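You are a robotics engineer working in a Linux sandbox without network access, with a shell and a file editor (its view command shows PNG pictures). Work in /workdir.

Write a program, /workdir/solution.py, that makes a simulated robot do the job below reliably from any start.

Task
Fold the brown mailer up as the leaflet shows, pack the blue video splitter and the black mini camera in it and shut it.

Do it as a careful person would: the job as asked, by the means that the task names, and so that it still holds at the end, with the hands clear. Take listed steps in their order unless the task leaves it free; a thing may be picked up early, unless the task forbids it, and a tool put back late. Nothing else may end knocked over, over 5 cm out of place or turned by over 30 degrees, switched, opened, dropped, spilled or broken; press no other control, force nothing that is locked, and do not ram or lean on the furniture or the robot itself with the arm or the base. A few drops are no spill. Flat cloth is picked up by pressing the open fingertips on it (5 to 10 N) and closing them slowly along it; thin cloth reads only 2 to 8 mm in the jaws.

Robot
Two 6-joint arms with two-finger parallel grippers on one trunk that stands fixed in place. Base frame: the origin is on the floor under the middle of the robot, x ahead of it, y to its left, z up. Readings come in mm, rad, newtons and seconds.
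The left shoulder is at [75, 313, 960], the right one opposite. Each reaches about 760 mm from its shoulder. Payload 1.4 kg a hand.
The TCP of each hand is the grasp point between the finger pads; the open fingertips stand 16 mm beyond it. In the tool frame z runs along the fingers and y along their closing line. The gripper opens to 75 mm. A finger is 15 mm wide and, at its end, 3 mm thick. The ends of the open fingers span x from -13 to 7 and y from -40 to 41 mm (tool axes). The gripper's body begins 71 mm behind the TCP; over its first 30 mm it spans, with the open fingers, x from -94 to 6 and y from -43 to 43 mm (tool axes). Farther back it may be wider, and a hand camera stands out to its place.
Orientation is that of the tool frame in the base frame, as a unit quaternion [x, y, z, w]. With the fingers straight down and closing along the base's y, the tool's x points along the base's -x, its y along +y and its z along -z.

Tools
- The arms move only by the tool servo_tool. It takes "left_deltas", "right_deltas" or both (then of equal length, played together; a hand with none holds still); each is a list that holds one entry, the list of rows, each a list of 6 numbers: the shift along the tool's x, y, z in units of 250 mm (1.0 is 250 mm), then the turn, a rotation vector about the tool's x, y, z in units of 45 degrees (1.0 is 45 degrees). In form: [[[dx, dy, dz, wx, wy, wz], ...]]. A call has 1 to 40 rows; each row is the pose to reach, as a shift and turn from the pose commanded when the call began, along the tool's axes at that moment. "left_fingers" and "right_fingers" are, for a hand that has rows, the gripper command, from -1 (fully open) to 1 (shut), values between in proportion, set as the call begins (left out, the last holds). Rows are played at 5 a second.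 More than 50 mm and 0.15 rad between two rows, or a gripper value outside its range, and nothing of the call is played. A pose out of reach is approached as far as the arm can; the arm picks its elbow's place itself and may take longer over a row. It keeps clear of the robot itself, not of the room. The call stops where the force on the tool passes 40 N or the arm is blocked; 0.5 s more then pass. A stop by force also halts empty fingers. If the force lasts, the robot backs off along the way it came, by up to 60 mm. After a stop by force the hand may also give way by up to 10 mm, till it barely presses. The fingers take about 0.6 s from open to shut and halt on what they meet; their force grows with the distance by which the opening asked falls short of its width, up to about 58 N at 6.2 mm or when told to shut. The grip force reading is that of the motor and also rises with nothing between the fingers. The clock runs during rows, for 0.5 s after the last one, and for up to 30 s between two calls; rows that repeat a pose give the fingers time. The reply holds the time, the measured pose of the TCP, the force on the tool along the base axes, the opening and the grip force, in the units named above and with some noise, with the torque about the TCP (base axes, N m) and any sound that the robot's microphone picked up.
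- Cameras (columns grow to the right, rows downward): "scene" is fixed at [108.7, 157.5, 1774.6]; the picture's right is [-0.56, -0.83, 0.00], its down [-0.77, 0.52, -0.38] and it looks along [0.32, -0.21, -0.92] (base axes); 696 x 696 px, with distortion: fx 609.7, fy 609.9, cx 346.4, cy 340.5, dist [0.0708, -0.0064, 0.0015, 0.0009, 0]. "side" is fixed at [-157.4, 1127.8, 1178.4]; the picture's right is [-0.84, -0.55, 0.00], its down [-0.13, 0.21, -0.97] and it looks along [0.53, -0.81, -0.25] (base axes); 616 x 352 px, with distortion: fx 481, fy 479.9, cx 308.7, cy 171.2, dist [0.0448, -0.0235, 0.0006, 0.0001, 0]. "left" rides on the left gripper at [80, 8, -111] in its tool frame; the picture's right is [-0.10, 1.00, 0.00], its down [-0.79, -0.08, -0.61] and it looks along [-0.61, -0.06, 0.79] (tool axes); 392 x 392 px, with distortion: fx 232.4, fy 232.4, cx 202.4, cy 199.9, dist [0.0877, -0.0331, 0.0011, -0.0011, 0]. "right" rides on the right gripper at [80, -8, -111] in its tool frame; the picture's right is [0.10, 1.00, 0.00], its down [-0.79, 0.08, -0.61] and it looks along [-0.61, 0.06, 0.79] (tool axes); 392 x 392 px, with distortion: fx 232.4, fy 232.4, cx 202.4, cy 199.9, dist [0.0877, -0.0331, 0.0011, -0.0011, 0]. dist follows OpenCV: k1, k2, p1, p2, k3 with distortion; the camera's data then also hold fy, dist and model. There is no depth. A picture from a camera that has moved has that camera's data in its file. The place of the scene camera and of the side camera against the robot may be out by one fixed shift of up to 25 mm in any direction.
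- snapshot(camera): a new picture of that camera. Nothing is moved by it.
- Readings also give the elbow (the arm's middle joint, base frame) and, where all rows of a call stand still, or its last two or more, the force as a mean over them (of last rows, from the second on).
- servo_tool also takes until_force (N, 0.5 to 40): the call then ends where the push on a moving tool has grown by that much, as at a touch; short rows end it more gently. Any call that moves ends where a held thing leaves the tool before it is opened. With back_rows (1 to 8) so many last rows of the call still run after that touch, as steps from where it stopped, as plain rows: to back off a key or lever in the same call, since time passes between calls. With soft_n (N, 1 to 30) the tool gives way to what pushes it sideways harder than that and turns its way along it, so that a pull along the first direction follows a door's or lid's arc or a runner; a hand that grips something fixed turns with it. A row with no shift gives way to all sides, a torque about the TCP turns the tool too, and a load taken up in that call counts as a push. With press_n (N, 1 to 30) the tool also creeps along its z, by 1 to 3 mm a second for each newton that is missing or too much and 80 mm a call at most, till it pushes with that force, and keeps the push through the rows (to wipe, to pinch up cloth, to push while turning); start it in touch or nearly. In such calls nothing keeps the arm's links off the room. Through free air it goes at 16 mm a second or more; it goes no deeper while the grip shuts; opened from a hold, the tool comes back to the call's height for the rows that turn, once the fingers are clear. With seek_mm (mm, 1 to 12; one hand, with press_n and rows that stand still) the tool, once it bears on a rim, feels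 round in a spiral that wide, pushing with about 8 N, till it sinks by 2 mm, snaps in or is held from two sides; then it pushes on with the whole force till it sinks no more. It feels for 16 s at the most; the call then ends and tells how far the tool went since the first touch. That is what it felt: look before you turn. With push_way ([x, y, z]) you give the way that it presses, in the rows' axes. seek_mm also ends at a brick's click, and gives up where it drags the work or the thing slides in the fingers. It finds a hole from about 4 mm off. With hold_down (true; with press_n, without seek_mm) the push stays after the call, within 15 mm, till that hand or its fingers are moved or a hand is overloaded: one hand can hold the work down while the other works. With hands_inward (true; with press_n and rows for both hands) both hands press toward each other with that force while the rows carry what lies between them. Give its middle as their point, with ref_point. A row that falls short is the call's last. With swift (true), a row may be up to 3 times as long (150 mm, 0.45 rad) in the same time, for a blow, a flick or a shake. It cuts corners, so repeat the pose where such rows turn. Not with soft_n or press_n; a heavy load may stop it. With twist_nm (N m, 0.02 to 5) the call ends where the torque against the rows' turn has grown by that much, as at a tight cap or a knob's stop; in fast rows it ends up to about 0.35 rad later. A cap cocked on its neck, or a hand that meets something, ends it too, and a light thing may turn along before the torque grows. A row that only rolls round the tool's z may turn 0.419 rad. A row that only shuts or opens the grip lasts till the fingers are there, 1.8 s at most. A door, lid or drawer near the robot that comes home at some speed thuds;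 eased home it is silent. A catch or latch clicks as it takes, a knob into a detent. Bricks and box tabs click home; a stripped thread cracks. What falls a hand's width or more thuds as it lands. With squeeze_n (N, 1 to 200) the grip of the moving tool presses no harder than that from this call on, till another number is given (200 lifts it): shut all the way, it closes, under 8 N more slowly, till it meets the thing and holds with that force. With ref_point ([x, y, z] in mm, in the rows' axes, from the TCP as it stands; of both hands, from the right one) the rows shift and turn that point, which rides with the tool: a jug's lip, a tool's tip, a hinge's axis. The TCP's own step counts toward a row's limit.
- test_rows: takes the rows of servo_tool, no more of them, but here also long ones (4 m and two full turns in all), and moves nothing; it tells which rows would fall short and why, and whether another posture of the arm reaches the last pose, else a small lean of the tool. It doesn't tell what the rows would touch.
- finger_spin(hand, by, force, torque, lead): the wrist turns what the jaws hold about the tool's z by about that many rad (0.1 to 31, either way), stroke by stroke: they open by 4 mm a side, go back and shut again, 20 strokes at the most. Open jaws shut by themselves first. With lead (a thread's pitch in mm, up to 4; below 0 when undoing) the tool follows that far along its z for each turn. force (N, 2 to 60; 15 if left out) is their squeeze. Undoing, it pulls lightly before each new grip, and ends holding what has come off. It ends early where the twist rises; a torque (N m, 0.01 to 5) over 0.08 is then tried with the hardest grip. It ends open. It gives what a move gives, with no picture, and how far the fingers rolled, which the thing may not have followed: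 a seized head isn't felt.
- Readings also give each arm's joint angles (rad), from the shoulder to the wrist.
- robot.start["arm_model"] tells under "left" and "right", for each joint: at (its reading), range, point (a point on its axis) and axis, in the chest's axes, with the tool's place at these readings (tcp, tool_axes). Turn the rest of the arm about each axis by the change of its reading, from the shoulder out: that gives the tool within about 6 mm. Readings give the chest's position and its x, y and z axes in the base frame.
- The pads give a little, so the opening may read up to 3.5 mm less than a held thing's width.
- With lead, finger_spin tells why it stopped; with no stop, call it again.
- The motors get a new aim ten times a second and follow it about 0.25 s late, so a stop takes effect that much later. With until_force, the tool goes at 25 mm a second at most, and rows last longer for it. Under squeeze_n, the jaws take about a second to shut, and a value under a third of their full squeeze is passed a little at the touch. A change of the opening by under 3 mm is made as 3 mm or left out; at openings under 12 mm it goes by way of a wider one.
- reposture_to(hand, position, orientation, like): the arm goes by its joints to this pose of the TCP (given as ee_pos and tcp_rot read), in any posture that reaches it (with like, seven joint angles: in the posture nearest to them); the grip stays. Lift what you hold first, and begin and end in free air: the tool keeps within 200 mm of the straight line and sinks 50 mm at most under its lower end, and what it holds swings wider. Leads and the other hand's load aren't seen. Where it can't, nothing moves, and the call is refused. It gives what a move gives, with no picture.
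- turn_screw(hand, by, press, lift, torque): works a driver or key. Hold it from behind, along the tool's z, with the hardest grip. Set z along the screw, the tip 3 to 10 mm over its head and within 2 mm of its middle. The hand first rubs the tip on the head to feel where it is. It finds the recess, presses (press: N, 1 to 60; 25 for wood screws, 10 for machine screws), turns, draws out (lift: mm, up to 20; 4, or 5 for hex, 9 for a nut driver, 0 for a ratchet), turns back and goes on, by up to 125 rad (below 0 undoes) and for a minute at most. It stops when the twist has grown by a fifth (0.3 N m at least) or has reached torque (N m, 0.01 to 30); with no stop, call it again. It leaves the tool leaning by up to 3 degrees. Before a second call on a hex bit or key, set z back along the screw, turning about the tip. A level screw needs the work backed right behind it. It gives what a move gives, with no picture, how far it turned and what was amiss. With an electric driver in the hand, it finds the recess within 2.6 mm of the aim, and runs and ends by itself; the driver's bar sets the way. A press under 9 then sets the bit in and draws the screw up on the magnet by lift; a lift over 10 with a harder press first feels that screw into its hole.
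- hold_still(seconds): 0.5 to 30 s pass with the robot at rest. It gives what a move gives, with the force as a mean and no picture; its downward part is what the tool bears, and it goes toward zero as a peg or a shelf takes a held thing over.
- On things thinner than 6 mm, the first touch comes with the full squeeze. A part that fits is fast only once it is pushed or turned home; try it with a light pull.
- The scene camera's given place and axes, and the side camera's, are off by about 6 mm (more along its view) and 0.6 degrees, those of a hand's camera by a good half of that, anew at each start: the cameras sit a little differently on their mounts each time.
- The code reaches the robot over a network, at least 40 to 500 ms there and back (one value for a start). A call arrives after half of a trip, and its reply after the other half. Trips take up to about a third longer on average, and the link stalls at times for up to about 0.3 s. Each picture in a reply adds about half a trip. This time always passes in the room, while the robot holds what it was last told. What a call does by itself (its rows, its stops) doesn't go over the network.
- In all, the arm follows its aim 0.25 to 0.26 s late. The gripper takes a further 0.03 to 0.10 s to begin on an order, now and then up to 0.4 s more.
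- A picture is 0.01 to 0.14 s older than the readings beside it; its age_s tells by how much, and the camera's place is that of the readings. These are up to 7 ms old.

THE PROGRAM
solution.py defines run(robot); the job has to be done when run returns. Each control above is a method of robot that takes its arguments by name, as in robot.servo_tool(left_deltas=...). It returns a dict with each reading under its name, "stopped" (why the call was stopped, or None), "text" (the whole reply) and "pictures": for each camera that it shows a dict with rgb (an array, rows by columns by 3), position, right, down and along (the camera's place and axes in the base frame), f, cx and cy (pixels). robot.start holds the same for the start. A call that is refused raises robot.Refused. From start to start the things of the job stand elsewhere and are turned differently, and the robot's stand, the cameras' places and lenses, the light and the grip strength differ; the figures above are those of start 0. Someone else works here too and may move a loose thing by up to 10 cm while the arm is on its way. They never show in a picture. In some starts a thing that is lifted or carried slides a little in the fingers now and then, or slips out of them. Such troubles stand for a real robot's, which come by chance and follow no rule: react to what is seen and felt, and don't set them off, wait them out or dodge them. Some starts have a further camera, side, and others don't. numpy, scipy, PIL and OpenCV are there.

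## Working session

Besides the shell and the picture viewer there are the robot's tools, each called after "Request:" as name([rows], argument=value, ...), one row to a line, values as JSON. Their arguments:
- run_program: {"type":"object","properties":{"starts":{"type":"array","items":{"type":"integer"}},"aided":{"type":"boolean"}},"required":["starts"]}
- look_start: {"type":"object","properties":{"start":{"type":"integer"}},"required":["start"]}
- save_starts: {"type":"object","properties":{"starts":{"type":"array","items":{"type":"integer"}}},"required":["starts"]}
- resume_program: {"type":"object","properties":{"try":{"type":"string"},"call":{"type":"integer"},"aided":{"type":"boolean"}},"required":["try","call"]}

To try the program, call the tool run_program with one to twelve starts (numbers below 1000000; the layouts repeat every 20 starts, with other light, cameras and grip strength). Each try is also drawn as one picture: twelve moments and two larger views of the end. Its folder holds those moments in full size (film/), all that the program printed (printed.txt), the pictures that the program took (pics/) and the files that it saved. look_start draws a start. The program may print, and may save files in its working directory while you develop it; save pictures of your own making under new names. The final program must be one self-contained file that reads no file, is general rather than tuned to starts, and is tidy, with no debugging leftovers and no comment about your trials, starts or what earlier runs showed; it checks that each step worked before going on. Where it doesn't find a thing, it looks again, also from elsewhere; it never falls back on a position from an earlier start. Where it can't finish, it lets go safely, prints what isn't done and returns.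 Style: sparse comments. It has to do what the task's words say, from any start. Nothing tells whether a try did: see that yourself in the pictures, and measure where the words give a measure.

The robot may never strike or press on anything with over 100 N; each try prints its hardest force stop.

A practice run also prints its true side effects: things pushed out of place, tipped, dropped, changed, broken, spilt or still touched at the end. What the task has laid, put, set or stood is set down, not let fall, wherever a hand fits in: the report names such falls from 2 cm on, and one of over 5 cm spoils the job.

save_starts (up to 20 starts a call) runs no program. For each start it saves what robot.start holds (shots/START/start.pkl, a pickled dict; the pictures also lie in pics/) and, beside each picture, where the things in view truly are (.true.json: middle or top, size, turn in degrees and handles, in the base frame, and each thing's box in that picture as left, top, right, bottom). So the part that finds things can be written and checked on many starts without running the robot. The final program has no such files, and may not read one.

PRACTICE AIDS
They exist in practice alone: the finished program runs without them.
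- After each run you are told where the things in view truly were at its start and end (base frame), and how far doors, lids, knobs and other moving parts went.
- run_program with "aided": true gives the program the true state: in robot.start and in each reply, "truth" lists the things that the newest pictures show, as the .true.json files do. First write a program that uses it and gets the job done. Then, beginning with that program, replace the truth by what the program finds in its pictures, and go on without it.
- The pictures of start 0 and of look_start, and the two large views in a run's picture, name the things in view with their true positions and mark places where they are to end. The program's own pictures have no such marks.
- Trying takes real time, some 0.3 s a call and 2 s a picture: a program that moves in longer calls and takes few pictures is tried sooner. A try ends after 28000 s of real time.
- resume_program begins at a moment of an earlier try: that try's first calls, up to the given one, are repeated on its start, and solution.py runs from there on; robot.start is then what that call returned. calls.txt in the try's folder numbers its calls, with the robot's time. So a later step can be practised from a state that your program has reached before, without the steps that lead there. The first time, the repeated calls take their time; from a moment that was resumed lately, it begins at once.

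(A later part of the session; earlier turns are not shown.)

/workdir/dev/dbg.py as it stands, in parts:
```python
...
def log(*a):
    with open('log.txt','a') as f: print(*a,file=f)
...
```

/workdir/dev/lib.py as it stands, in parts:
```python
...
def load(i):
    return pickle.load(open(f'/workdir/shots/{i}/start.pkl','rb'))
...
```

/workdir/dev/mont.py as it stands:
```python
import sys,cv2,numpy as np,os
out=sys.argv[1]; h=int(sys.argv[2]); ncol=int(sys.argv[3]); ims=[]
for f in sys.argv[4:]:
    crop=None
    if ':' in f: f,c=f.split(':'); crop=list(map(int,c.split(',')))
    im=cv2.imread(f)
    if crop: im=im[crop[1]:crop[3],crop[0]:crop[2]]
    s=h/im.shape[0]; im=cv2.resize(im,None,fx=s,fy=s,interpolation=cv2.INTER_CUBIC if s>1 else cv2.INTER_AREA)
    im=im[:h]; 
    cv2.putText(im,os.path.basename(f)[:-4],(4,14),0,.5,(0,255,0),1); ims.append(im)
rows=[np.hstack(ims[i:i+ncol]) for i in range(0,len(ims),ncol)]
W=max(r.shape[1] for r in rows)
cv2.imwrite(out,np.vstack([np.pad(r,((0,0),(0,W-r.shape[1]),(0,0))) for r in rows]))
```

```bash
cd /workdir/dev && cat p5_pack.py p6_lid.py
```

```text
# ---------------------------------------------------------------- packing

Thing = namedtuple('Thing', 'name hand size berth pitch')
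SPLITTER = Thing('the video splitter', 'right', (83, 44, 20), 26, 35)
CAMERA = Thing('the mini camera', 'left', (40, 40, 16), -61, 20)
CUBE = np.array(np.meshgrid(*[(-.5, .5)] * 3)).reshape(3, -1).T


def blobs(view, seeds):
    """Each seed grown to where its colour is halfway to that of its surroundings: hull, colour, and its contrast."""
    square = lambda n: np.ones((n, n), np.uint8)
    seeds = cv2.morphologyEx(cv2.morphologyEx(seeds.astype(np.uint8), cv2.MORPH_CLOSE, square(3)), cv2.MORPH_OPEN, square(3))
    count, label, stats, _ = cv2.connectedComponentsWithStats(seeds)
    for k in range(1, count):
        if 60 < stats[k, 4] < 20000:
            seed = (label == k).astype(np.uint8)
            near = cv2.dilate(seed, square(9))
            colour, around = np.median(view.rgb[seed > 0], 0), np.median(view.rgb[cv2.dilate(near, square(7)) > near], 0)
            share = (view.rgb - around) @ (colour - around) / (np.sum((colour - around) ** 2) + 1)
            grown = cv2.morphologyEx((share > .5).astype(np.uint8) * near, cv2.MORPH_OPEN, square(3)) | seed
            contour = max(cv2.findContours(grown, cv2.RETR_EXTERNAL, cv2.CHAIN_APPROX_NONE)[0], key=cv2.contourArea)
            hull = cv2.convexHull(contour).astype(np.float32)
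            if cv2.contourArea(contour) > .6 * cv2.contourArea(hull):
                yield hull + .6 * np.sign(hull - hull.mean(0)), colour, around.mean() / (colour.mean() + 1)


def find(view, eye, axes, thing, floor=TABLE):
    """Place and turn of the blob that fits the thing's outline best, or None."""
    size, z = np.array(thing.size), floor + thing.size[2] / 2
    top = view.rgb.max(2)
    if thing is SPLITTER:
        seeds = [view.warm < level for level in (-.55, -.3, -.05)]
    else:
        seeds = [(top < level * np.percentile(top, 85)) & (view.warm < .5) for level in (.25, .4, .56)]
    outline = lambda x: cv2.convexHull(view.project(CUBE * size @ rz(x[2]).T + (x[0], x[1], z), eye, axes).astype(np.float32))
    best = (.65, None)
    for hull, colour, contrast in (blob for seed in seeds for blob in blobs(view, seed)):
        area, moments = cv2.contourArea(hull), cv2.moments(hull)
        x, y, _ = view.ground(vec(moments['m10'], moments['m01']) / moments['m00'], z, eye, axes)
        if not (200 < x < 780 and abs(y) < 520 and .45 < area / cv2.contourArea(outline((x, y, 0))) < 1.7):
            continue
        blue = colour[2] > 1.3 * colour[0] + 4
        if blue != (thing is SPLITTER) or not blue and contrast < 1.6:
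            continue

        def misfit(pose):
            shape = outline(pose)
            both = cv2.intersectConvexConvex(shape, hull)[0]
            return 1 - both / (area + cv2.contourArea(shape) - both)
        guess = min((vec(x, y, a) for a in range(0, 180, 10)), key=misfit)
        fit = minimize(misfit, guess, method='Nelder-Mead',
                       options={'initial_simplex': guess + np.eye(4, 3) * 4, 'xatol': .2, 'fatol': .002})
        best = max(best, (1 - fit.fun, fit.x), key=lambda b: b[0])
    find.score = best[0]
    return best[1]


def grasp(azimuth, pitch=0, roll=0):
    """Hand orientation with its camera toward this azimuth, leaning that way by pitch and sideways by roll."""
    return rz(azimuth + 180) @ rx(roll) @ ry(-pitch) @ DOWN


HAND = vec((7, 40, -25, 3), (7, -40, -25, 3), (-42, 44, -45, 3), (-42, -44, -45, 3), (0, 44, -95, 8), (0, -44, -95, 8),
           (-88, 44, -95, 8), (-88, -44, -95, 8), (50, 0, -135, 12), (97, 0, -135, 22))
OPEN_BOX = vec(((-110, -61, 0), (110, 61, 72)), ((-158, 52, 70), (158, 68, 185)), ((-95, 52, 185), (95, 68, 247)))


def distance(points, boxes):
    return np.linalg.norm(np.maximum(0, np.maximum(boxes[:, :1] - points, points - boxes[:, 1:])), axis=2).min(0)


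class Packer(Folder):
    folded = False

    def room(self, h, tip, R):
        """Least distance of the arm from the furniture and the mailer, or its shortfall in reach, in mm."""
        q = ik(h, tip, R)[0]
        (_, _, elbow, knuckle, wrist, _), axes = fk(h, q)[2:]
        points = np.r_[tip + HAND[:, :3] @ R.T, [wrist, wrist + 62 * SIGN[h] * axes[4]], np.linspace(knuckle, elbow, 6)]
        solid = vec(((-300, -900, 0), (163, 900, 855)), ((330, -2000, 0), (900, self.edge - 18, 955)), ((0, -900, 0), (900, 900, 725)))
        gap = distance(points, solid)
        if self.folded:
            gap = np.minimum(gap, distance(self.local(points), OPEN_BOX))
        q = q - self.arm[h].offset
        return min((gap - np.r_[HAND[:, 3], 35, 38, [42] * 6]).min(), 200 * np.r_[q - LOW, HIGH - q].min(), 100 * (q[2] - .55))

    def route(self, h, tip, R, jaws=None):
        """Takes a hand to this pose, straight or by way of a point beside the mailer."""
        start, s = self.arm[h].aim[:2], SIDE[h]

        def least(way):
            return min(self.room(h, *between(a, b, k)) for a, b in zip([start] + way, way) for k in np.linspace(.125, 1, 8))
        ways = [[(tip, R)]] + [[self.world((u * s, v, z), stance(h, yaw, 10))[:2], (tip, R)]
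                               for z in (125, 270) for u, v in ((235, -10), (245, 60), (200, -30)) for yaw in (40, 0, 80)]
        enough = min(self.room(h, tip, R) - 3, 12)
        way = next((way for way in ways if least(way) > enough), None) or max(ways, key=least)
        self.body.move({h: [(*pose, NONE) for pose in way]}, jaws and {h: jaws}, rest=1)

    def park(self, *hands):
        for h in hands:
            self.rise(h, z=125)
            self.route(h, vec(240, 290 * SIGN[h], 990), DOWN, 75)

    def spot(self, name, thing, floor=TABLE):
        view = View(self.body.look(name))
        q = self.arm[name].q if name in HANDS else None
        return find(view, *self.belief.camera(view, name, q, self.belief.x), thing, floor)

    def locate(self, thing):
        h = thing.hand
        place = self.spot('scene', thing)
        if place is None:
            self.park(*HANDS)
            place = self.spot('scene', thing)
        for u, v, front in ((220, 60, 35), (220, -10, 0), (110, -10, 0)):
            if place is None:
                self.route(h, *self.world((u * SIDE[h], v, 270), stance(h, 0, front))[:2], 75)
                place = self.spot(h, thing)
        if place is None:
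            raise Failed(thing.name + ' was not found')
        return place

    def grip_pose(self, place, R, jaws):
        z = 1.5 + jaws / 2 * abs(R[2, 1]) + 7 * abs(R[2, 0])
        return vec(place[0], place[1], TABLE + z) + (7 * R[:, 2] + 3 * R[:, 0]) * (1, 1, 0)

    def choose_grip(self, thing, place):
        """The most upright grasp that has room: azimuth, pitch and roll."""
        h, options = thing.hand, []
        for azimuth in place[2] + np.arange(0, 360, 180 if thing is SPLITTER else 90):
            for pitch in range(5, 41, 5):
                for roll in (0, 6, -6, 12, -12, 18, -18) if thing is SPLITTER else (0,):
                    R = grasp(azimuth, pitch, roll)
                    tip = self.grip_pose(place, R, 62)
                    room = min(self.room(h, tip - back * R[:, 2], R) for back in (0, 65))
                    options.append((pitch + 2.5 * abs(roll) + 4 * max(16 - room, 0), (azimuth, pitch, roll)))
        return min(options)[1]

    def holds(self, h):
        return 10 < self.arm[h].width < 56

    def pick(self, thing, place):
        """Takes the thing and returns the grasp's pitch, or None."""
        h = thing.hand
        for _ in range(4):
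            azimuth, pitch, roll = self.choose_grip(thing, place)
            R, jaws = grasp(azimuth, pitch, roll), 64 if roll else 75
            self.route(h, self.grip_pose(place, R, jaws) - 65 * R[:, 2], R, jaws)
            seen = self.spot(h, thing)
            if seen is None:
                return None
            turn, place, off = (seen[2] - azimuth + 45) % 90 - 45, seen, np.linalg.norm((seen - place)[:2])
            if off < 25 and abs(turn) < 12:
                break
        R = grasp(azimuth + turn, pitch, roll)
        tip = self.grip_pose(place, R, jaws)
        self.body.move({h: [(tip - 35 * R[:, 2], R, NONE, 15), (tip - 6 * R[:, 2], R, NONE, 10), (tip, R, -Z, 4)]}, rest=2)
        self.go({}, {h: 0}, rest=3)
        self.held = self.arm[h].R.T @ (vec(place[0], place[1], TABLE) - self.arm[h].tip) * (1, 0, 1)
        self.body.move({h: [(tip + 8 * Z - 12 * R[:, 2], R, NONE, 10), (tip - 65 * R[:, 2], R, NONE)]}, step=25)
        return pitch if self.holds(h) else None

    def put(self, h, foot, O):
        """Sets the held thing down with its foot at this place of the mailer's frame; False if it was lost on the way."""
        tip = foot - O @ self.held + 22 * abs(O[2, 1]) * Z
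        above = lambda z: (tip + z * (Z - 1.3 * abs(O[2, 1]) * V), O)
        self.route(h, *self.world(*above(104))[:2])
        if self.holds(h) and foot[2]:
            self.see(h, 3, 1)
            self.go({h: [above(96)]})
        if self.holds(h):
            self.go({h: [above(16), (*above(2), NONE, 6), (tip, O, -3 * Z)]}, step=16, rest=2)
        placed = self.holds(h)
        if placed:
            self.go({h: [above(3)]}, {h: self.arm[h].width + 11}, rest=3)
        self.go({h: [(*above(max(30, self.aim(h)[0][2] - tip[2])), NONE, 12), above(115)]}, step=25, rest=1)
        return placed

    def pack(self, thing):
        h, s = thing.hand, SIDE[thing.hand]
        place = None
        for _ in range(7):
            place = self.locate(thing) if place is None else place
            pitch, place = self.pick(thing, place), None
            if pitch is None:
                self.park(h)
            elif pitch > thing.pitch:
                if self.put(h, vec(215 * s, 0, 0), stance(h, 25) @ ry(-pitch)):
                    place = np.r_[self.world((215 * s, 0, 0), DOWN)[0][:2], self.belief.x[2] + 90 + 25 * s]
            elif self.put(h, vec(thing.berth, 18, CARD), rx(22) @ stance(h, 90, 0, pitch)):
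                self.spot(h, thing, TABLE + CARD)
                return
        raise Failed(thing.name + ' is not packed')


# ---------------------------------------------------------------- shutting

HINGE = vec(0, 59, 69.5)
LID, SPAN = 114.3, 68


class Closer(Packer):
    def on_wing(self, h, lid, wing, point):
        """A point given from a wing's crease (out, behind, along), and the wing's turn."""
        s = SIDE[h]
        turn = rx(lid) @ rz(-s * wing)
        return HINGE + 97 * s * U + turn @ (vec(*point) * (s, 1, 1)), turn

    def wing_pose(self, h, wing, back=0):
        p, turn = self.on_wing(h, self.belief.fold('lid'), wing, (36, 0, 72))
        O = turn @ stance(h, 90, 0, 43)
        return p - back * O[:, 2], O

    def crease_wings(self):
        rest = {h: self.belief.fold(h + ' wing') for h in HANDS}
        for h in HANDS:
            self.route(h, *self.world(*self.wing_pose(h, rest[h], 60))[:2], 50)
            self.check(h)
            self.go({h: [self.wing_pose(h, rest[h], 40), self.wing_pose(h, rest[h])]}, step=20)
            self.pinch(h)
        self.go({h: [self.wing_pose(h, w) for w in np.linspace(rest[h], 55, 4)] for h in HANDS})
        for h in HANDS:
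            self.go({h: [self.wing_pose(h, w) for w in (70, 85, 103)]}, rest=2)
            self.go({h: [self.wing_pose(h, w) for w in (80, 55)]})
        self.go({}, {h: 18 for h in HANDS}, rest=1)
        self.go({h: [self.wing_pose(h, 52, 60)] for h in HANDS})
        self.belief.expect({h + ' wing': 50 for h in HANDS}, 6)
        return min(self.measure(h, h + ' wing', 0, 80) for h in HANDS) > 38

    def flap_pose(self, lid, flap, back=0, push=0):
        O = rx(lid + flap) @ stance('left', 90, 0, 40)
        p = HINGE + rx(lid) @ (LID * Z) + rx(lid + flap) @ (-52, 0, 33)
        return p - back * O[:, 2], O, push * rx(lid) @ V

    def crease_flap(self):
        h, o = 'left', 'right'
        self.route(o, *self.world(*self.side_pose(o, 70))[:2], 45)
        self.check(o)
        self.go({o: [self.side_pose(o, 45), self.side_pose(o, 0)]}, step=20)
        self.pinch(o, 5)
        self.go({o: [(*self.side_pose(o, 0), -8 * Z)]})
        lid, flap = self.belief.fold('lid'), self.belief.fold('flap')
        self.route(h, *self.world(*self.flap_pose(lid, flap, 65))[:2], 50)
        self.go({h: [self.flap_pose(lid, flap, 45), self.flap_pose(lid, flap)]}, step=20)
        self.pinch(h)
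        rolls = (0, 20, 0, 2), (-4, 40, 0, 3), (-12, 60, 0, 4), (-20, 80, 0, 4), (-28, 100, 0, 4), (-33, 113, 0, 4)
        self.go({h: [self.flap_pose(*roll) for roll in rolls if roll[1] > flap]}, rest=2)
        self.go({h: [self.flap_pose(*angles) for angles in ((-20, 85), (-8, 62), (0, 54))], o: [self.side_pose(o, 0)]})
        self.go({}, {h: 22, o: 35}, rest=1)
        self.go({h: [self.flap_pose(0, 54, 60)], o: [self.side_pose(o, 70)]})
        self.belief.expect({'flap': 52, 'lid': 0}, 5)
        return self.measure(o, 'flap', 0, 80) > 40

    def astride_wing(self, h, lid, wing, height, behind=0, push=NONE):
        """A hand with one fingertip on the wing's outer face and the other behind the lid."""
        s, O = SIDE[h], stance(h, -42, 10, 17) @ ry(.5 * max(lid, 0))
        across = SPAN * O[:, 1] * np.sign(O[1, 1])
        depth = across[1] - behind - np.interp(lid, (0, 25), (6, 2))
        outer = vec(s * (98.5 + depth / np.tan(np.radians(wing))), -depth, height)
        return HINGE + rx(lid) @ (outer + across / 2 - 7 * O[:, 0]), rx(lid) @ O, rx(lid) @ (vec(*push) * (-s, -1, -1))

    def tuck_wings(self):
        lid = self.belief.fold('lid')
        for h in HANDS:
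            p, O, _ = self.astride_wing(h, lid, 36, 86, 9)
            self.go({h: [(p + (25 * SIDE[h], -40, 70), stance(h, 20, 15, 25)), (p + 50 * Z, O)]}, {h: SPAN})
        self.go({h: [self.astride_wing(h, lid, 36, 86, 9)] for h in HANDS}, step=15)
        for rows in (((50, 86, 9), (70, 83, 9, (1.4, 0, .5))), ((85, 80, 8, (2.4, 0, 1)), (100, 77, 7, (3.4, 0, 1.5)))):
            self.go({h: [self.astride_wing(h, lid, *row) for row in rows] for h in HANDS}, step=8, rest=1)
        for rows in (((lid, 73), (6, 70), (14, 68)), ((22, 68), (30, 69)), ((40, 72), (50, 75))):
            self.go({h: [self.astride_wing(h, a, 100, height, 0, (3.2, 1.2, 2)) for a, height in rows] for h in HANDS}, step=8, rest=1)
        away = {h: self.astride_wing(h, 50, 95, 75) for h in HANDS}
        self.go({h: [(p + (14 * SIDE[h], 6, 14), O), (p + (55 * SIDE[h], 10, 75), O)] for h, (p, O, _) in away.items()}, step=20)
        self.belief.expect({h + ' wing': 80 for h in HANDS}, 5)
        self.belief.expect({'lid': 22}, 5)
        self.see('scene', 40, 10)
        return min(self.measure(h, h + ' wing', 35, 100) for h in HANDS) > 70

    def cage(self, lid, height, lean, forward=0, down=0):
        """The left hand with one fingertip behind the lid and the other ahead of it, over the flap."""
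        return HINGE + rx(lid) @ (0, 1.5, height) - rx(lean) @ (0, 26, 0), stance('left', 90, lean, 14), vec(0, -forward, -down)

    def tuck_flap(self):
        h, lid = 'left', self.belief.fold('lid')
        p, O, _ = self.cage(lid - 3, 104, 12)
        p = p + 52 * Z
        self.go({'right': [((230, -40, 150), stance('right', 30, 10, 10))], h: [(p + (-90, -10, 5), stance(h, 60, 10, 15)), (p, O)]}, {h: 52}, rest=1)
        for rows in (((lid - 3, 104, 12, 0, 1), (lid + 3, 96, 12, 0, 2)), ((30, 86, 14, 0, 3), (38, 76, 14, 0, 4)), ((46, 68, 14, 0, 4),), ((56, 63, 14, 0, 4),),
                     ((66, 62, 12, 0, 4),), ((76, 66, 8, 0, 5),), ((88, 70, -3, 0, 8),)):
            self.go({h: [self.cage(*row) for row in rows]}, step=7, rest=1)
        p, O, _ = self.cage(88, 70, -3)
        self.go({h: [(p + (0, -4, 12), O), (p + (0, -4, 70), O)]}, step=20)
        self.belief.expect({'lid': 89, 'flap': 90, 'left wing': 89, 'right wing': 89}, 3)
        return True

    def press_lid(self):
        h, O = 'left', stance('left', 90, 10, 10)
        at = lambda lid, force=0, over=3: (HINGE + rx(lid) @ (0, over, 95), O, -force * Z)
        self.go({h: [at(90, 0, 60), at(90, 0, 20), at(90, 4), at(91, 12)]}, {h: 0}, step=12, rest=4)
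        self.go({h: [at(90, 0, 15), at(90, 0, 90)]}, step=20)
        self.body.wait(3)
```

```bash
cd /workdir/dev && cat dbg.py m8.py dry.py lib.py lg.sh build.sh; grep -E "^==|FAILED|UPSET|MEASURE|TEXT|BAD|EDGE|GRIP|SPOT" ../runs/029_start4/log.txt | cut -c1-400
```

```text
import os,time,pickle,sys
np.set_printoptions(precision=0, suppress=True, linewidth=200)
def log(*a):
    with open('log.txt','a') as f: print(*a,file=f)
def startno():
    import re
    return int(re.search(r'start(\d+)',os.getcwd()).group(1))
def variant(): return startno()//20
REC=[]; T0=time.time(); JOB=[]; CALLS=[0]
def things(r):
    t=r.get('truth',[]); return t['things'] if isinstance(t,dict) else t
def angles(r):
    return ' '.join(sorted(f"{''.join(w[0] for w in t['name'].split()[2:])}={t['now']:.0f}" for t in things(r) if 'mailer' in t['name'] and 'now' in t and (abs(t['now'])>2.5 or t['name'].endswith(' lid'))))+' '+' '.join(f"@{t['centre'][0]:.0f},{t['centre'][1]:.0f},{t['yaw']:.0f}"+(f" tilt {t['tilt']}" if t.get('tilt') else '') for t in things(r) if t['name']=='brown mailer')
def v3(a): return ','.join('%.0f'%x for x in a)
class Spy:
    def __init__(s,r): s.r=r; s.start=r.start; s.Refused=r.Refused
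    def __getattr__(s,n):
        f=getattr(s.r,n)
        def g(**k):
            r=f(**k); CALLS[0]+=1
            REC.append(dict(n=CALLS[0],call=n,args={a:b for a,b in k.items() if 'deltas' not in a},r={a:b for a,b in r.items() if a!='pictures'},wall=time.time()-T0,
                 frame=JOB[0].belief.frame() if JOB else None,belief=(JOB[0].belief.x.copy(),JOB[0].belief.P.copy(),dict(JOB[0].belief.mount)) if JOB and n=='snapshot' else None))
            if r.get('text'):
                extra=[l for l in r['text'].split('\n') if l and not l.startswith(('left_','right_','chest','time_s','left joints','right joints','stops so far','picture'))]
                if extra and n!='snapshot': log('   TEXT',[e[:150] for e in extra])
            return r
        return g
def where():
    f=sys._getframe(2)
    while f.f_code.co_name in('go','move','_m','wait','_w','<lambda>','<dictcomp>','pinch'): f=f.f_back
    return f.f_code.co_name[:10]+':'+str(f.f_lineno-f.f_code.co_firstlineno)
def line(b,hands):
    J=JOB[0]; o=[]
    for h in hands:
        A=b.arm[h]; T=J.belief.frame()[1]; o.append(f"{h[0].upper()} {v3(J.tip(h))} e{v3(T.T@(A.tip-A.aim[0]))} F{v3(T.T@A.force)} w{A.width:.0f}/{b.reply[h+'_grasp_force']:.0f}")
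    return f"#{CALLS[0]} {b.reply['time_s']:.0f}s "+' | '.join(o)+' '+angles(b.reply)
_move=Body.move
def _m(self,ways,jaws=None,**k):
    try: _move(self,ways,jaws,**k)
    finally: log(where(),line(self,[h for h in HANDS if h in ways or h in (jaws or {})]))
Body.move=_m
_wait=Body.wait
def _w(self,s):
    _wait(self,s); log('wait',line(self,[]))
Body.wait=_w
def mark(job,name):
    st=dict(calls=CALLS[0],job={k:v for k,v in job.__dict__.items() if k not in('body','arm','last','belief','staged')},belief=dict(job.belief.__dict__),arms={h:dict(a.__dict__) for h,a in job.arm.items()})
    pickle.dump(st,open(f'state_{name}.pkl','wb')); pickle.dump(REC,open('log.pkl','wb'))
    log('==',name,'call',CALLS[0],'wall %.0f'%(time.time()-T0))
def restore(job,path):
    st=pickle.load(open(path,'rb')); CALLS[0]=st['calls']; job.__dict__.update(st['job']); job.belief.__dict__.update(st['belief'])
    for h,a in st['arms'].items(): job.arm[h].__dict__.update(a)
def short(n): return ''.join(w[0] for w in n.split())
TRUE={'front wall':'front','back wall':'back','tuck flap':'flap','lid':'lid'}
for _h in HANDS: TRUE.update({_h+' front ear':_h+' front ear',_h+' back ear':_h+' back ear',_h+' lid wing':_h+' wing',_h+' outer wall':_h+' outer',_h+' wall top':_h+' top',_h+' inner wall':_h+' inner'})
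def true_folds(r): return {TRUE[t['name'][13:]]:t['now'] for t in things(r) if t['name'][13:] in TRUE and 'mailer' in t['name'] and 'now' in t}
KNOWN={}
def ang(j,key): return true_folds(j.body.reply).get(key,float('nan'))
CHEAT=[False]
_see=Worker.see
def _s(self,name,*a,**k):
    if 'dry' in os.getcwd(): return True
    if CHEAT[0]: self.belief.expect(true_folds(self.body.reply),1.5)
    x0=self.belief.x.copy(); ok=_see(self,name,*a,**k); view,name,q,fit=self.last; x=self.belief.x
    log('  see',name,'OK' if ok else 'BAD',len(fit[2]),len(fit[3]),'pose %.1f,%.1f,%.1f'%tuple(x[:3]),'moved %.1f,%.1f,%.1f'%tuple((x-x0)[:3]),' '.join('%s=%.0f'%(short(n),f) for n,f in zip(NAMES,x[FOLDS]) if abs(f)>2.5))
    im=np.clip(view.rgb,0,255).astype(np.uint8); e=view.edges(fit[0][FOLDS],*self.belief.relative(view,name,q,fit[0])); F=set(fit[2]); O=set(fit[3])
    for i,p in zip(e.number,e.pixels): cv2.circle(im,tuple(np.round(p).astype(int)),1,(0,255,0) if i in F else (255,0,0) if i in O else (0,0,255),-1)
    cv2.imwrite(f'fit{CALLS[0]:03d}_{name}.png',im[...,::-1])
    return ok
Worker.see=_s
_meas=Worker.measure
def _me(self,name,panel,*a):
    if 'dry' in os.getcwd(): self.lead=9; return self.belief.fold(panel)
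    c=CHEAT[0]; CHEAT[0]=False; r=_meas(self,name,panel,*a); CHEAT[0]=c; t=ang(self,panel)
    log('  MEASURE',name,panel,'%.0f true %.0f lead %.1f'%(r,t,self.lead))
    if c and t==t: self.belief.expect({panel:t},1.5); return t
    return r
Worker.measure=_me
def stages(robot,todo,resume=None):
    job=Job(Spy(robot)); JOB.append(job); names=[n for n,f in todo]; k=0
    if resume and 'dry' not in os.getcwd():
        restore(job,f'/workdir/runs/{resume[0]}/state_{resume[1]}.pkl'); k=names.index(resume[1])
    try:
        for n,f in todo[k:]:
            mark(job,n); f(job)
    except (Failed,Upset) as e: log('FAILED',repr(e)); print('FAILED',n,repr(e))
    finally: mark(job,'end')

_bo=Worker.back_off
def _b(self,*h): log('  UPSET',h); _bo(self,*h)
Worker.back_off=_b
class Job(Closer): pass
CHEAT[0]=False
SHY={0:578,1:478,2:578,3:528,4:528,5:528,6:478,7:528,8:528,9:428,10:578,11:428,12:578,13:428,14:578,15:528,16:528,17:528,18:478,19:528}
_spot=Packer.spot
def _sp(self,name,thing,floor=TABLE):
    dry='dry' in os.getcwd()
    x=None if dry else _spot(self,name,thing,floor)
    t=[t for t in things(self.body.robot.start if dry else REC[-1]['r']) if t['name'].endswith(thing.name[4:])]
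    if dry: return vec(*t[0]['centre'][:2],t[0]['yaw']) if not hasattr(self,'staged') or self.staged[0] is not thing else self.staged[1]
    log('  SPOT',name,thing.name,None if x is None else v3(x),'%.2f'%find.score,'true',[(v3(t['centre']),t['yaw'],t['tilt']) for t in t],'local',None if x is None else v3(self.local(np.r_[x[:2],740])))
    return x
Packer.spot=_sp
_cg=Packer.choose_grip
def _c(self,thing,place):
    g=_cg(self,thing,place); R=grasp(*g); log('  GRIP',v3(g),'room %.0f'%self.room(thing.hand,self.grip_pose(place,R,62),R))
    if 'dry' in os.getcwd(): print('   grip',thing.name,v3(place),v3(g),'room %.0f'%self.room(thing.hand,self.grip_pose(place,R,62),R))
    return g
Packer.choose_grip=_c
if 'dry' in os.getcwd() or 1:
    _h=Packer.holds; Packer.holds=lambda s,h:'dry' in os.getcwd() or _h(s,h)
    _pk=Packer.pick
    def _p(s,thing,place):
        s.staged=(thing,place); return _pk(s,thing,place)
    Packer.pick=_p
    _put=Packer.put
    def _pt(s,h,foot,O):
        s.staged=(s.staged[0],np.r_[s.world(foot,DOWN)[0][:2],s.belief.x[2]+90+25*SIDE[h]]); return _put(s,h,foot,O)
    Packer.put=_pt
if 'dry' in os.getcwd():
    Worker.pinch=lambda s,h,least=1:s.go({},{h:0},rest=3)
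    View.table_end=lambda *a:SHY[startno()%20]-800
    _sw=Folder.side_wall; Folder.side_wall=lambda s,h:_sw(s,h) or True
def sv(j): j.survey(); log('  EDGE',j.edge,SHY[startno()%20]-786)
TODO=[('survey',sv),('earR',lambda j:j.insist('earR',lambda:j.back_ear('right'),*HANDS)),('earL',lambda j:j.insist('earL',lambda:j.back_ear('left'),*HANDS)),
 ('square',lambda j:j.insist('square',j.square_up,*HANDS,tries=1)),('front',lambda j:j.insist('front',j.front_wall,'left')),('fears',lambda j:j.front_ears()),
 ('hold',lambda j:j.hold_back_wall()),('sides',lambda j:j.side_walls()),('park',lambda j:j.park(*HANDS)),
 ('splitter',lambda j:(j.pack(SPLITTER),j.park('right'))),('camera',lambda j:(j.pack(CAMERA),j.route('left',*j.world((-215,-20,150),stance('left',60,10,20))[:2]))),
 ('wings',lambda j:j.insist('wings',j.crease_wings,*HANDS,tries=2)),('flap',lambda j:j.insist('flap',j.crease_flap,*HANDS,tries=2)),
 ('tuckw',lambda j:j.insist('tuckw',j.tuck_wings,*HANDS,tries=2)),('tuckf',lambda j:j.tuck_flap()),('look',lambda j:(j.measure('left','lid',20,95),j.park(*HANDS),j.measure('scene','lid',20,95)))]
RESUME=None
def run(robot): stages(robot,TODO,RESUME)
import sys,os,pickle,numpy as np,json,copy
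sys.path.insert(0,'/workdir/dev')
from lib import load,truth
src=open('/workdir/solution.py').read(); G={}
os.makedirs('/tmp/dry_start0',exist_ok=True); os.chdir('/tmp/dry_start0')
exec(src,G); Rot=G['Rot']; ik=G['ik']; fk=G['fk']
PART=['fing','body','cam','wrist','fore','rail']; RAD=np.array([12,45,28,66,45,22.]); SS=np.linspace(0,1,9)[:,None]
def segs(h,p,R):
    pts=fk(h,ik(h,p+R[:,2]*16,R)[0])[2]; T=lambda *a:p+R@np.array(a,float)
    return np.array([a+(b-a)*SS for a,b in[(T(0,0,8),T(-35,0,-70)),(T(-44,0,-110),T(-44,0,-166)),(T(85,0,-111),T(30,0,-115)),(pts[4],pts[3]),(pts[3],pts[2]),(T(-30,50,-88),T(-30,-50,-88))]])
def gap(l,r):
    d=np.linalg.norm(segs('left',*l)[:,:,None,None]-segs('right',*r)[None,None],axis=-1).min((1,3))-RAD[:,None]-RAD
    i,j=np.unravel_index(d.argmin(),d.shape); return d.min(),PART[i],PART[j]
def _see(self,name,*a,**k):
    if name=='scene' and not hasattr(self,'seen'):
        m=[t for t in self.body.robot.start['truth'] if t['name']=='brown mailer'][0]; self.belief.x[:3]=(*m['centre'][:2],m['yaw']); self.seen=1
    return True
G['Worker'].see=_see; G['Belief'].gauge=lambda *a:True
class Fake:
    Refused=Exception
    def __init__(s,i):
        s.start=load(i%20); s.tr=list(truth(i%20).values()); s.start['truth']=s.tr; s.n=0; s.t=0
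        s.P={h:(np.array(s.start[h+'_ee_pos']),Rot.from_quat(s.start[h+'_tcp_rot']).as_matrix()) for h in('left','right')}
    def rep(s):
        r=dict(s.start); r["text"]=""; r["stopped"]=None; r['time_s']=round(s.t,1)
        J=G['JOB'][0]
        for h,a in J.arm.items(): p,R=fk(h,a.q_aim)[:2]; r[h+'_ee_pos']=list(p-R[:,2]*16); r[h+'_tcp_rot']=list(Rot.from_matrix(R).as_quat())
        return r
    def servo_tool(s,**k):
        s.n+=1; f=sys._getframe(1)
        while f.f_code.co_name in('g','move','_m','go','<lambda>'): f=f.f_back
        tag=f.f_code.co_name+':'+str(f.f_lineno-f.f_code.co_firstlineno)
        seq={h:[s.P[h]] for h in s.P}
        for h in('left','right'):
            if h+'_deltas' in k:
                p0,R0=s.P[h]; worst=(9,None); plat=999
                for i,row in enumerate(k[h+'_deltas'][0]):
                    p=p0+R0@np.array(row[:3])*250; R=R0@Rot.from_rotvec(np.array(row[3:])*np.pi/4).as_matrix()
                    q,m=ik(h,p+R[:,2]*16,R)
                    if m<worst[0]: worst=(m,i,np.round(q,2),np.round(p))
                    s.P[h]=(p,R); seq[h].append((p,R))
                    pts=p+np.array([(100,0,-100),(100,0,-130),(6,43,-71),(6,-43,-71),(-94,43,-71),(-94,-43,-71),(6,43,-101),(6,-43,-101)])@R.T
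                    plat=min(plat,np.hypot(np.maximum(pts[:,0]-163,0),np.maximum(pts[:,2]-855,0)).min())
                if worst[0]<.03: print('  ',tag,h,'margin %.2f'%worst[0],'row',*map(lambda a:np.round(a,2).tolist(),worst[1:]))
                if plat<15: print('  ',tag,h,'platform %.0f'%plat)
                n=len(k[h+'_deltas'][0])
        g=min((gap(seq['left'][min(i,len(seq['left'])-1)],seq['right'][min(i,len(seq['right'])-1)])+(i,) for i in range(1,n+1)))
        if g[0]<8: print('  ',tag,'arms %.0f'%g[0],*g[1:],'of',n)
        s.t+=n*.2+.8
        return s.rep()
    def snapshot(s,camera): return s.rep()|{'pictures':{camera:s.start['pictures'][camera]}}
    def hold_still(s,seconds): s.t+=seconds; return s.rep()
for i in map(int,sys.argv[1:]):
    d=f'/tmp/dry_start{i}'; os.makedirs(d,exist_ok=True); os.chdir(d); open('log.txt','w'); G['JOB'].clear()
    f=Fake(i); G['run'](f); print('start',i,'time',round(f.t),'calls',f.n)
import numpy as np, cv2, pickle, json, glob, os
def load(i):
    return pickle.load(open(f'/workdir/shots/{i}/start.pkl','rb'))
def truth(i):
    out={}
    for f in sorted(glob.glob(f'/workdir/shots/{i}/pics/*.true.json')):
        for t in json.load(open(f))['things']: out.setdefault(t['name'],t)
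    return out
def project(c,P):
    P=np.asarray(P,float); d=P-np.asarray(c['position'])
    z=d@np.asarray(c['along']); x=d@np.asarray(c['right'])/z; y=d@np.asarray(c['down'])/z
    k1,k2,p1,p2,k3=c.get('dist',[0]*5); r2=x*x+y*y
    s=1+k1*r2+k2*r2*r2+k3*r2**3
    xd=x*s+2*p1*x*y+p2*(r2+2*x*x); yd=y*s+p1*(r2+2*y*y)+2*p2*x*y
    return np.stack([c['f']*xd+c['cx'],c.get('fy',c['f'])*yd+c['cy']],-1)
def rect(c,o,u,v,ur,vr,s=2):
    U,V=np.meshgrid(np.arange(ur[0],ur[1],np.sign(ur[1]-ur[0])/s),np.arange(vr[0],vr[1],np.sign(vr[1]-vr[0])/s))
    P=np.asarray(o)+U[...,None]*np.asarray(u)+V[...,None]*np.asarray(v)
    p=project(c,P).astype(np.float32)
    return cv2.remap(c['rgb'],p[...,0],p[...,1],cv2.INTER_CUBIC)
def save(n,im): cv2.imwrite(n,im[...,::-1] if im.ndim==3 else im)
def loadpic(f):
    c=json.load(open(f.replace('.png','.json'))); c['rgb']=cv2.imread(f)[...,::-1].copy(); return c
def ray(c,px):
    K=np.array([[c['f'],0,c['cx']],[0,c.get('fy',c['f']),c['cy']],[0,0,1]])
    n=cv2.undistortPoints(np.array(px,float).reshape(-1,1,2),K,np.array(c.get('dist',[0]*5),float)).reshape(-1,2)
    d=n[:,:1]*np.array(c['right'])+n[:,1:]*np.array(c['down'])+np.array(c['along'])
    return d/np.linalg.norm(d,axis=1)[:,None]
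def tri(obs):
    A=np.zeros((3,3));b=np.zeros(3)
    for c,px in obs:
        d=ray(c,px)[0]; M=np.eye(3)-np.outer(d,d); A+=M;b+=M@np.array(c['position'])
    return np.linalg.solve(A,b)
#!/bin/sh
# lg.sh run [from-regex]
cd /workdir/runs/$1*; sed -n "/${2:-.}/,\$p" log.txt | sed -E 's/ (lbe|lfe|liw|low|lwt|rbe|rfe|riw|row|rwt|bw|fw|lo|lt|li|ro|rt|ri|b)=(8[789]|9[0123])//g; s/; the commanded pose is now the measured one//' | cut -c1-190
cd /workdir/dev; cat p0_head.py p1_arm.py p2_eye.py p3_base.py "$@" > ../solution.py
== survey call 0 wall 0
  EDGE -274.0 -258
== earR call 11 wall 29
  MEASURE right right back ear 19 true 18 lead 6.7
  MEASURE right right back ear 96 true 94 lead 9.5
== earL call 23 wall 98
  MEASURE left left back ear 18 true 19 lead 12.4
  MEASURE left left back ear 94 true 92 lead 5.3
== square call 35 wall 158
  MEASURE left back 45 true 46 lead 4.0
== front call 69 wall 351
  MEASURE left front 16 true 16 lead 15.4
  MEASURE left front 27 true 26 lead 6.6
   TEXT ['stopped in row 7 (right hand): the force on the tool passed its limit at 40 N (the readings are from after the stop); the commanded pose is now the me']
  UPSET ('left',)
   TEXT ['stopped in row 6 (right hand): the arm was blocked (hand on something outside); the commanded pose is now the measured one']
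FAILED Upset()
== end call 77 wall 397
```

```bash
cd /workdir/dev && sh lg.sh 029_start4 "== square" | tail -48; ls ../runs/029_start4 ../runs/029_start4/film
```

```text
  see right OK 137 142 pose 447.9,11.4,-61.5 moved 0.7,0.7,-0.3 lbe=94 rbe=94
take:4 #43 66s R 104,99,30 e-1,-1,0 F1,-10,-0 w44/0 l=0 rbe=94 @440,12,-61
take:5 #44 68s R 104,101,30 e-1,1,0 F-0,-6,-0 w2/56 l=0 @441,12,-60
raise_back:11 #45 70s L -102,75,39 e3,-1,-4 F2,1,-1 w2/56 | R 108,79,47 e3,-1,0 F0,1,3 w2/56 bw=30 l=0 @383,54,-89
raise_back:17 #46 72s L -105,73,39 e-0,-3,-3 F0,0,-2 w24/0 bw=30 l=0 @383,54,-89
raise_back:19 #47 73s L -105,69,42 e0,-2,0 F-2,-6,1 w24/0 bw=30 l=0 @383,54,-89
raise_back:20 #48 75s L -103,70,43 e2,-1,1 F-1,-3,-0 w2/56 bw=30 l=0 @383,55,-89
raise_back:17 #49 76s R 107,78,47 e2,-3,0 F-2,1,-0 w24/0 bw=29 l=-0 @382,55,-89
raise_back:19 #50 78s R 106,72,41 e1,-1,-1 F3,-7,0 w24/0 bw=29 l=-0 @382,55,-89
raise_back:20 #51 80s R 108,71,41 e3,-2,-1 F1,-2,1 w2/56 bw=29 l=-0 @381,57,-89
raise_back:11 #52 84s L -104,32,34 e1,-2,-1 F-1,1,4 w2/56 | R 105,34,36 e-0,-0,0 F-0,0,5 w2/56 bw=84 @382,57,-88
raise_back:17 #53 85s L -105,31,32 e0,-3,-3 F-0,-0,2 w24/0 bw=84 @383,57,-88
raise_back:19 #54 86s L -104,28,33 e1,-2,0 F-1,-5,3 w24/0 bw=84 @385,59,-89
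raise_back:20 #55 88s L -104,28,33 e1,-2,0 F-1,-4,2 w2/56 bw=84 @387,60,-90
raise_back:17 #56 89s R 104,36,38 e-1,2,2 F1,-1,2 w24/0 bw=84 @387,60,-90
raise_back:19 #57 91s R 105,28,33 e-0,-1,1 F1,-3,1 w24/0 bw=84 @391,58,-88
raise_back:20 #58 92s R 107,29,33 e2,-1,1 F2,-2,2 w2/56 bw=84 @391,58,-88
raise_back:11 #59 95s L -104,24,27 e1,-2,-1 F1,2,2 w2/56 | R 104,24,28 e-1,-1,0 F-1,3,1 w2/56 @392,59,-88
rock:9 #60 98s L -109,28,67 e-4,-7,-9 F1,-1,4 w2/56 | R 101,29,67 e-4,-7,-8 F-1,0,4 w2/55 @416,64,-88 tilt 38
rock:10 #61 100s L -105,27,27 e-0,2,-1 F1,-1,0 w2/56 | R 105,28,28 e0,3,0 F1,-1,2 w2/56 @395,59,-88
leave_ear:2 #62 102s R 106,25,28 e1,-0,-0 F-0,-1,0 w35/0 @395,59,-88
leave_ear:3 #63 103s R 105,-2,106 e-0,-2,1 F-2,3,-1 w35/0 l=-6 @395,59,-88
square_up:5 #64 105s L -105,48,48 e-0,2,6 F-1,-4,2 w2/56 bw=59 l=-6 @396,58,-88
  see right OK 209 235 pose 400.1,56.4,-89.1 moved 8.1,-3.7,0.9 f=15 b=54 lbe=94 rbe=95
square_up:9 #66 112s R 57,25,-6 e5,-8,-9 F1,-0,28 w24/0 bw=59 fw=16 @396,58,-88
leave_ear:2 #67 113s L -108,40,43 e-1,1,1 F-0,-2,-0 w35/0 bw=46 fw=16 @396,58,-88
leave_ear:3 #68 114s L -108,45,128 e-1,4,1 F1,3,0 w35/0 bw=46 fw=16 l=-1 @396,58,-88
  see left OK 147 189 pose 400.6,56.5,-89.1 moved 0.5,0.1,-0.0 f=15 b=45 rbe=95
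  see left OK 126 168 pose 400.7,56.6,-89.0 moved 0.1,0.1,0.0 f=15 b=45 rbe=95
  MEASURE left back 45 true 46 lead 4.0
== front call 69 wall 351
front_wall:4 #70 119s L -63,-116,76 e-1,-1,-4 F-1,-0,2 w40/0 bw=46 fw=16 l=-1 @396,58,-88
  see left OK 163 181 pose 404.0,54.3,-89.0 moved 3.3,-2.4,-0.0 f=17 b=45 rbe=95
  see left OK 161 180 pose 404.7,53.7,-89.0 moved 0.7,-0.5,0.0 f=16 b=45 rbe=95
  MEASURE left front 16 true 16 lead 15.4
lift:7 #72 121s L -64,-117,8 e-2,-2,-1 F1,-0,2 w40/0 bw=46 fw=13 l=-1 @396,58,-88
lift:8 #73 124s L -66,-67,48 e-4,-11,-7 F-1,-8,2 w41/2 bw=46 fw=58 l=-1 @398,59,-90
lift:10 #74 126s L -64,-106,69 e2,-3,0 F-0,2,-2 w40/0 bw=46 fw=26 l=-1 @398,59,-90
  see left OK 151 190 pose 406.5,54.9,-90.0 moved 1.9,1.1,-1.0 f=27 b=45 rbe=95
  see left OK 151 190 pose 406.7,54.8,-90.0 moved 0.2,-0.0,-0.0 f=27 b=44 rbe=95
  MEASURE left front 27 true 26 lead 6.6
   TEXT ['stopped in row 7 (right hand): the force on the tool passed its limit at 40 N (the readings are from after the stop); the commanded pose is now the me']
front_wall:14 #76 128s L -58,-124,23 e0,0,0 F0,-0,-1 w0/42 bw=46 fw=27 l=-1 @399,60,-90
  UPSET ('left',)
   TEXT ['stopped in row 6 (right hand): the arm was blocked (hand on something outside)']
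back_off:4 #77 130s L -58,-124,23 e0,0,0 F1,-0,-0 w0/42 bw=46 fw=27 l=-1 @399,61,-90
FAILED Upset()
== end call 77 wall 397
../runs/029_start4:
calls.txt
film
film.png
fit003_scene.png
fit007_left.png
fit011_right.png
fit014_right.png
fit020_right.png
fit023_right.png
fit026_left.png
fit032_left.png
fit035_left.png
fit037_left.png
fit042_right.png
fit065_right.png
fit069_left.png
fit071_left.png
fit075_left.png
log.pkl
log.txt
pics
printed.txt
solution.py
state_earL.pkl
state_earR.pkl
state_end.pkl
state_front.pkl
state_square.pkl
state_survey.pkl

../runs/029_start4/film:
00_0s.png
01_5s.png
02_17s.png
03_32s.png
04_45s.png
05_59s.png
06_65s.png
07_76s.png
08_89s.png
09_100s.png
10_119s.png
11_130s.png
```

```bash
cd /workdir/dev && sh lg.sh 029_start0 "== earR" | head -40; ls ../runs/029_start0
```

```text
== earR call 11 wall 31
back_ear:8 #12 20s L -64,38,-1 e-2,-2,-4 F1,-0,19 w0/40 | R 150,85,88 e-0,3,-2 F-2,2,-0 w0/41  @388,78,-107
pry:6 #13 22s R 150,82,13 e0,0,-2 F0,-0,1 w32/0  @388,78,-107
  see right OK 116 117 pose 393.7,82.8,-106.4 moved 2.5,-1.2,0.1 
pry:8 #15 24s R 151,82,4 e1,-0,-0 F1,-2,2 w32/0  @388,78,-107
pry:11 #16 26s R 141,82,5 e-1,-0,1 F6,-2,4 w32/1  @388,78,-107
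pry:17 #17 28s R 138,82,17 e0,0,-0 F6,-0,-1 w32/2 rbe=13 @388,78,-107
pry:19 #18 30s R 121,81,46 e6,-1,-1 F8,-2,5 w32/2 rbe=50 @388,78,-107
pry:21 #19 32s R 145,81,60 e2,0,-2 F-1,1,-2 w32/0 rbe=22 @388,78,-107
  see right OK 145 153 pose 394.7,83.6,-106.4 moved 1.0,0.8,-0.0 rbe=20
  see right OK 145 153 pose 394.8,83.6,-106.4 moved 0.1,-0.0,0.0 rbe=20
  MEASURE right right back ear 20 true 22 lead 8.1
back_ear:16 #21 38s R 64,83,8 e-1,1,1 F0,-0,6 w0/45 l=-0 rbe=172 @388,79,-106
back_ear:17 #22 40s R 129,83,82 e1,1,-3 F2,-4,-2 w0/44 @388,79,-106
  see right OK 161 174 pose 394.7,84.3,-106.4 moved -0.1,0.8,0.0 rbe=95
  see right OK 168 196 pose 394.7,83.4,-106.3 moved -0.0,-1.0,0.1 rbe=47
  MEASURE right right back ear 47 true 93 lead 0.0
back_ear:8 #24 42s L -64,35,-1 e-2,-5,-4 F-1,-2,17 w0/40 | R 151,84,89 e1,2,-1 F-2,3,-1 w0/45 @388,79,-106
  see right OK 148 172 pose 395.6,82.3,-106.3 moved 0.9,-1.1,0.1 rbe=46
  see right OK 147 167 pose 395.9,82.9,-106.3 moved 0.3,0.6,-0.0 rbe=99
  MEASURE right right back ear 99 true 93 lead 1.8
back_ear:16 #26 48s R 63,83,8 e-2,1,1 F-2,3,5 w0/44 l=0 rbe=172 @388,79,-106
back_ear:17 #27 50s R 130,83,84 e2,1,-1 F-3,2,-2 w0/44 rbe=98 @388,79,-106
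  see right OK 161 179 pose 395.8,84.2,-106.3 moved -0.1,1.3,-0.0 rbe=100
  see right OK 172 197 pose 395.8,83.3,-106.3 moved -0.0,-0.9,0.0 rbe=50
  MEASURE right right back ear 50 true 98 lead 1.4
back_ear:8 #29 52s L -65,34,-1 e-3,-6,-4 F-0,-2,18 w0/40 | R 150,84,90 e-0,2,-0 F-3,5,-1 w0/45 rbe=98 @388,79,-106
  see right OK 180 206 pose 395.3,81.8,-106.2 moved -0.4,-1.6,0.1 rbe=49
  see right OK 180 206 pose 395.5,81.6,-106.2 moved 0.2,-0.2,0.0 rbe=48
  MEASURE right right back ear 48 true 98 lead 3.8
back_ear:16 #31 57s R 64,82,7 e-1,0,0 F-1,2,7 w0/44 l=-0 rbe=172 @388,79,-106
back_ear:17 #32 59s R 129,83,83 e1,1,-2 F-1,1,-3 w0/44 rbe=101 @388,79,-106
  see right OK 159 179 pose 395.6,84.1,-106.3 moved 0.1,2.5,-0.1 rbe=103
  see right OK 170 195 pose 395.6,83.3,-106.2 moved -0.1,-0.8,0.0 rbe=50
  MEASURE right right back ear 50 true 101 lead 1.3
back_ear:8 #34 62s L -65,35,-1 e-3,-5,-4 F-2,2,18 w0/40 | R 150,84,91 e-0,2,1 F-2,3,-0 w0/44 rbe=101 @388,79,-106
  see right OK 181 206 pose 395.7,81.9,-106.2 moved 0.1,-1.4,0.1 rbe=49
  see right OK 180 205 pose 395.9,81.7,-106.2 moved 0.2,-0.2,0.0 rbe=51
  MEASURE right right back ear 51 true 101 lead 4.7
back_ear:16 #36 67s R 64,83,7 e-1,1,0 F-2,2,7 w0/45 l=0 rbe=172 @388,79,-106
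calls.txt
film
film.png
fit003_scene.png
fit007_left.png
fit011_right.png
fit014_right.png
fit020_right.png
fit023_right.png
fit025_right.png
fit028_right.png
fit030_right.png
fit033_right.png
fit035_right.png
fit038_right.png
log.pkl
log.txt
pics
printed.txt
solution.py
state_earR.pkl
state_end.pkl
state_survey.pkl
```

```bash
cd /workdir/dev && python3 - <<'E'
import pickle,numpy as np
R=pickle.load(open('../runs/029_start4/log.pkl','rb'))
for e in R:
    if 64<=e['n']<=77 and e['call']=='servo_tool':
        r=e['r']; print(e['n'],r['time_s'],'R',r['right_ee_pos'],r['right_ft_force'],r['right_moment'],np.round(r['right_joint angles'],2))
print(R[-2]['r']['text']); print(R[-1]['r']['text'])
E
python3 mont.py /tmp/a.png 392 3 ../runs/029_start0/fit023_right.png ../runs/029_start0/fit025_right.png ../runs/029_start4/fit023_right.png ../runs/029_start4/film/11_130s.png ../runs/029_start4/fit075_left.png ../runs/029_start4/fit069_left.png
```

```text
64 104.7 R [374.7, -44.4, 858.4] [1.9, 1.1, -0.4] [-0.01, 0.03, 0.03] [0.8  0.33 0.   2.   0.33 2.02 0.71]
66 111.5 R [420.0, -6.2, 750.2] [-0.1, -0.6, 28.2] [0.16, 0.05, 0.22] [ 0.64  0.9   0.    1.47  0.57  1.23 -0.88]
67 112.9 R [420.0, -6.3, 750.2] [1.7, -0.1, 29.4] [0.15, 0.04, 0.16] [ 0.63  0.9   0.    1.47  0.57  1.23 -0.88]
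68 114.1 R [420.0, -6.3, 750.1] [0.9, -0.3, 29.1] [0.16, 0.01, 0.12] [ 0.63  0.9   0.    1.47  0.57  1.23 -0.88]
70 118.6 R [420.0, -6.3, 750.1] [0.4, 0.5, 28.3] [0.04, 0.02, 0.11] [ 0.63  0.9   0.    1.47  0.57  1.23 -0.88]
72 120.6 R [420.0, -6.3, 750.1] [0.4, -0.5, 29.3] [0.09, 0.01, 0.1] [ 0.64  0.9   0.    1.47  0.57  1.23 -0.88]
73 123.8 R [420.9, -6.0, 749.9] [0.2, 0.2, 28.3] [0.1, 0.06, -0.02] [ 0.63  0.9   0.    1.47  0.56  1.24 -0.86]
74 125.7 R [420.8, -6.0, 750.0] [0.9, -0.6, 28.6] [0.11, 0.02, 0.02] [ 0.63  0.9   0.    1.47  0.56  1.24 -0.86]
76 128.1 R [428.0, 0.6, 760.3] [-0.6, -0.1, 2.0] [0.04, 0.01, 0.02] [ 0.63  0.88  0.    1.46  0.55  1.22 -0.86]
77 130.1 R [429.1, 1.7, 760.5] [-0.7, 0.3, 1.5] [0.08, 0.06, 0.01] [ 0.63  0.88  0.    1.46  0.54  1.21 -0.86]
time_s: 128.1
left_ee_pos: [274.9, 124.2, 776.1]
left_tcp_rot: [0.708, 0.695, 0.001, 0.122]
left_ft_force: [-0.1, -0.4, -0.7]
left_moment: [-0.02, 0.08, 0.03]
left_gripper_width: 0.0
left_grasp_force: 42.1
left_joint angles: [0.801, 0.272, 0.0, 2.438, 0.187, 1.574, -0.789]
left_elbow: [123.0, 235.1, 1214.1]
right_ee_pos: [428.0, 0.6, 760.3]
right_tcp_rot: [-0.677, 0.705, 0.158, 0.144]
right_ft_force: [-0.6, -0.1, 2.0]
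right_moment: [0.04, 0.01, 0.02]
right_gripper_width: 24.1
right_grasp_force: 0.0
right_joint angles: [0.63, 0.88, 0.0, 1.459, 0.548, 1.22, -0.855]
right_elbow: [239.9, -168.0, 1128.0]
left joints allow a turn about the tool's z of: [1.222, -3.142]
chest position: [-0.1, 0.1, 959.9]
chest axes: [[1.0, 0.0, 0.0], [0.0, 1.0, 0.0], [0.0, 0.0, 1.0]]
stops so far: 1, the hardest at 40 N
stopped in row 7 (right hand): the force on the tool passed its limit at 40 N (the readings are from after the stop); the commanded pose is now the measured one
time_s: 130.1
left_ee_pos: [274.8, 124.1, 776.1]
left_tcp_rot: [0.708, 0.695, 0.001, 0.122]
left_ft_force: [-0.3, -1.2, -0.1]
left_mean force: [-0.37, -0.01, 0.22]
left_moment: [-0.01, 0.01, -0.02]
left_gripper_width: 0.0
left_grasp_force: 41.8
left_joint angles: [0.801, 0.272, 0.0, 2.438, 0.187, 1.574, -0.789]
left_elbow: [123.0, 235.1, 1214.1]
right_ee_pos: [429.1, 1.7, 760.5]
right_tcp_rot: [-0.679, 0.701, 0.161, 0.148]
right_ft_force: [-0.7, 0.3, 1.5]
right_mean force: [-1.87, -0.5, 30.25]
right_moment: [0.08, 0.06, 0.01]
right_gripper_width: 24.1
right_grasp_force: 0.0
right_joint angles: [0.628, 0.88, 0.0, 1.459, 0.541, 1.213, -0.862]
right_elbow: [241.1, -169.2, 1127.9]
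left joints allow a turn about the tool's z of: [1.222, -3.142]
right joints allow a turn about the tool's z of: [2.967, -1.047]
chest position: [-0.1, 0.1, 959.9]
chest axes: [[1.0, 0.0, 0.0], [0.0, 1.0, 0.0], [0.0, 0.0, 1.0]]
stops so far: 2, the hardest at 40 N
stopped in row 6 (right hand): the arm was blocked (hand on something outside); the commanded pose is now the measured one
```

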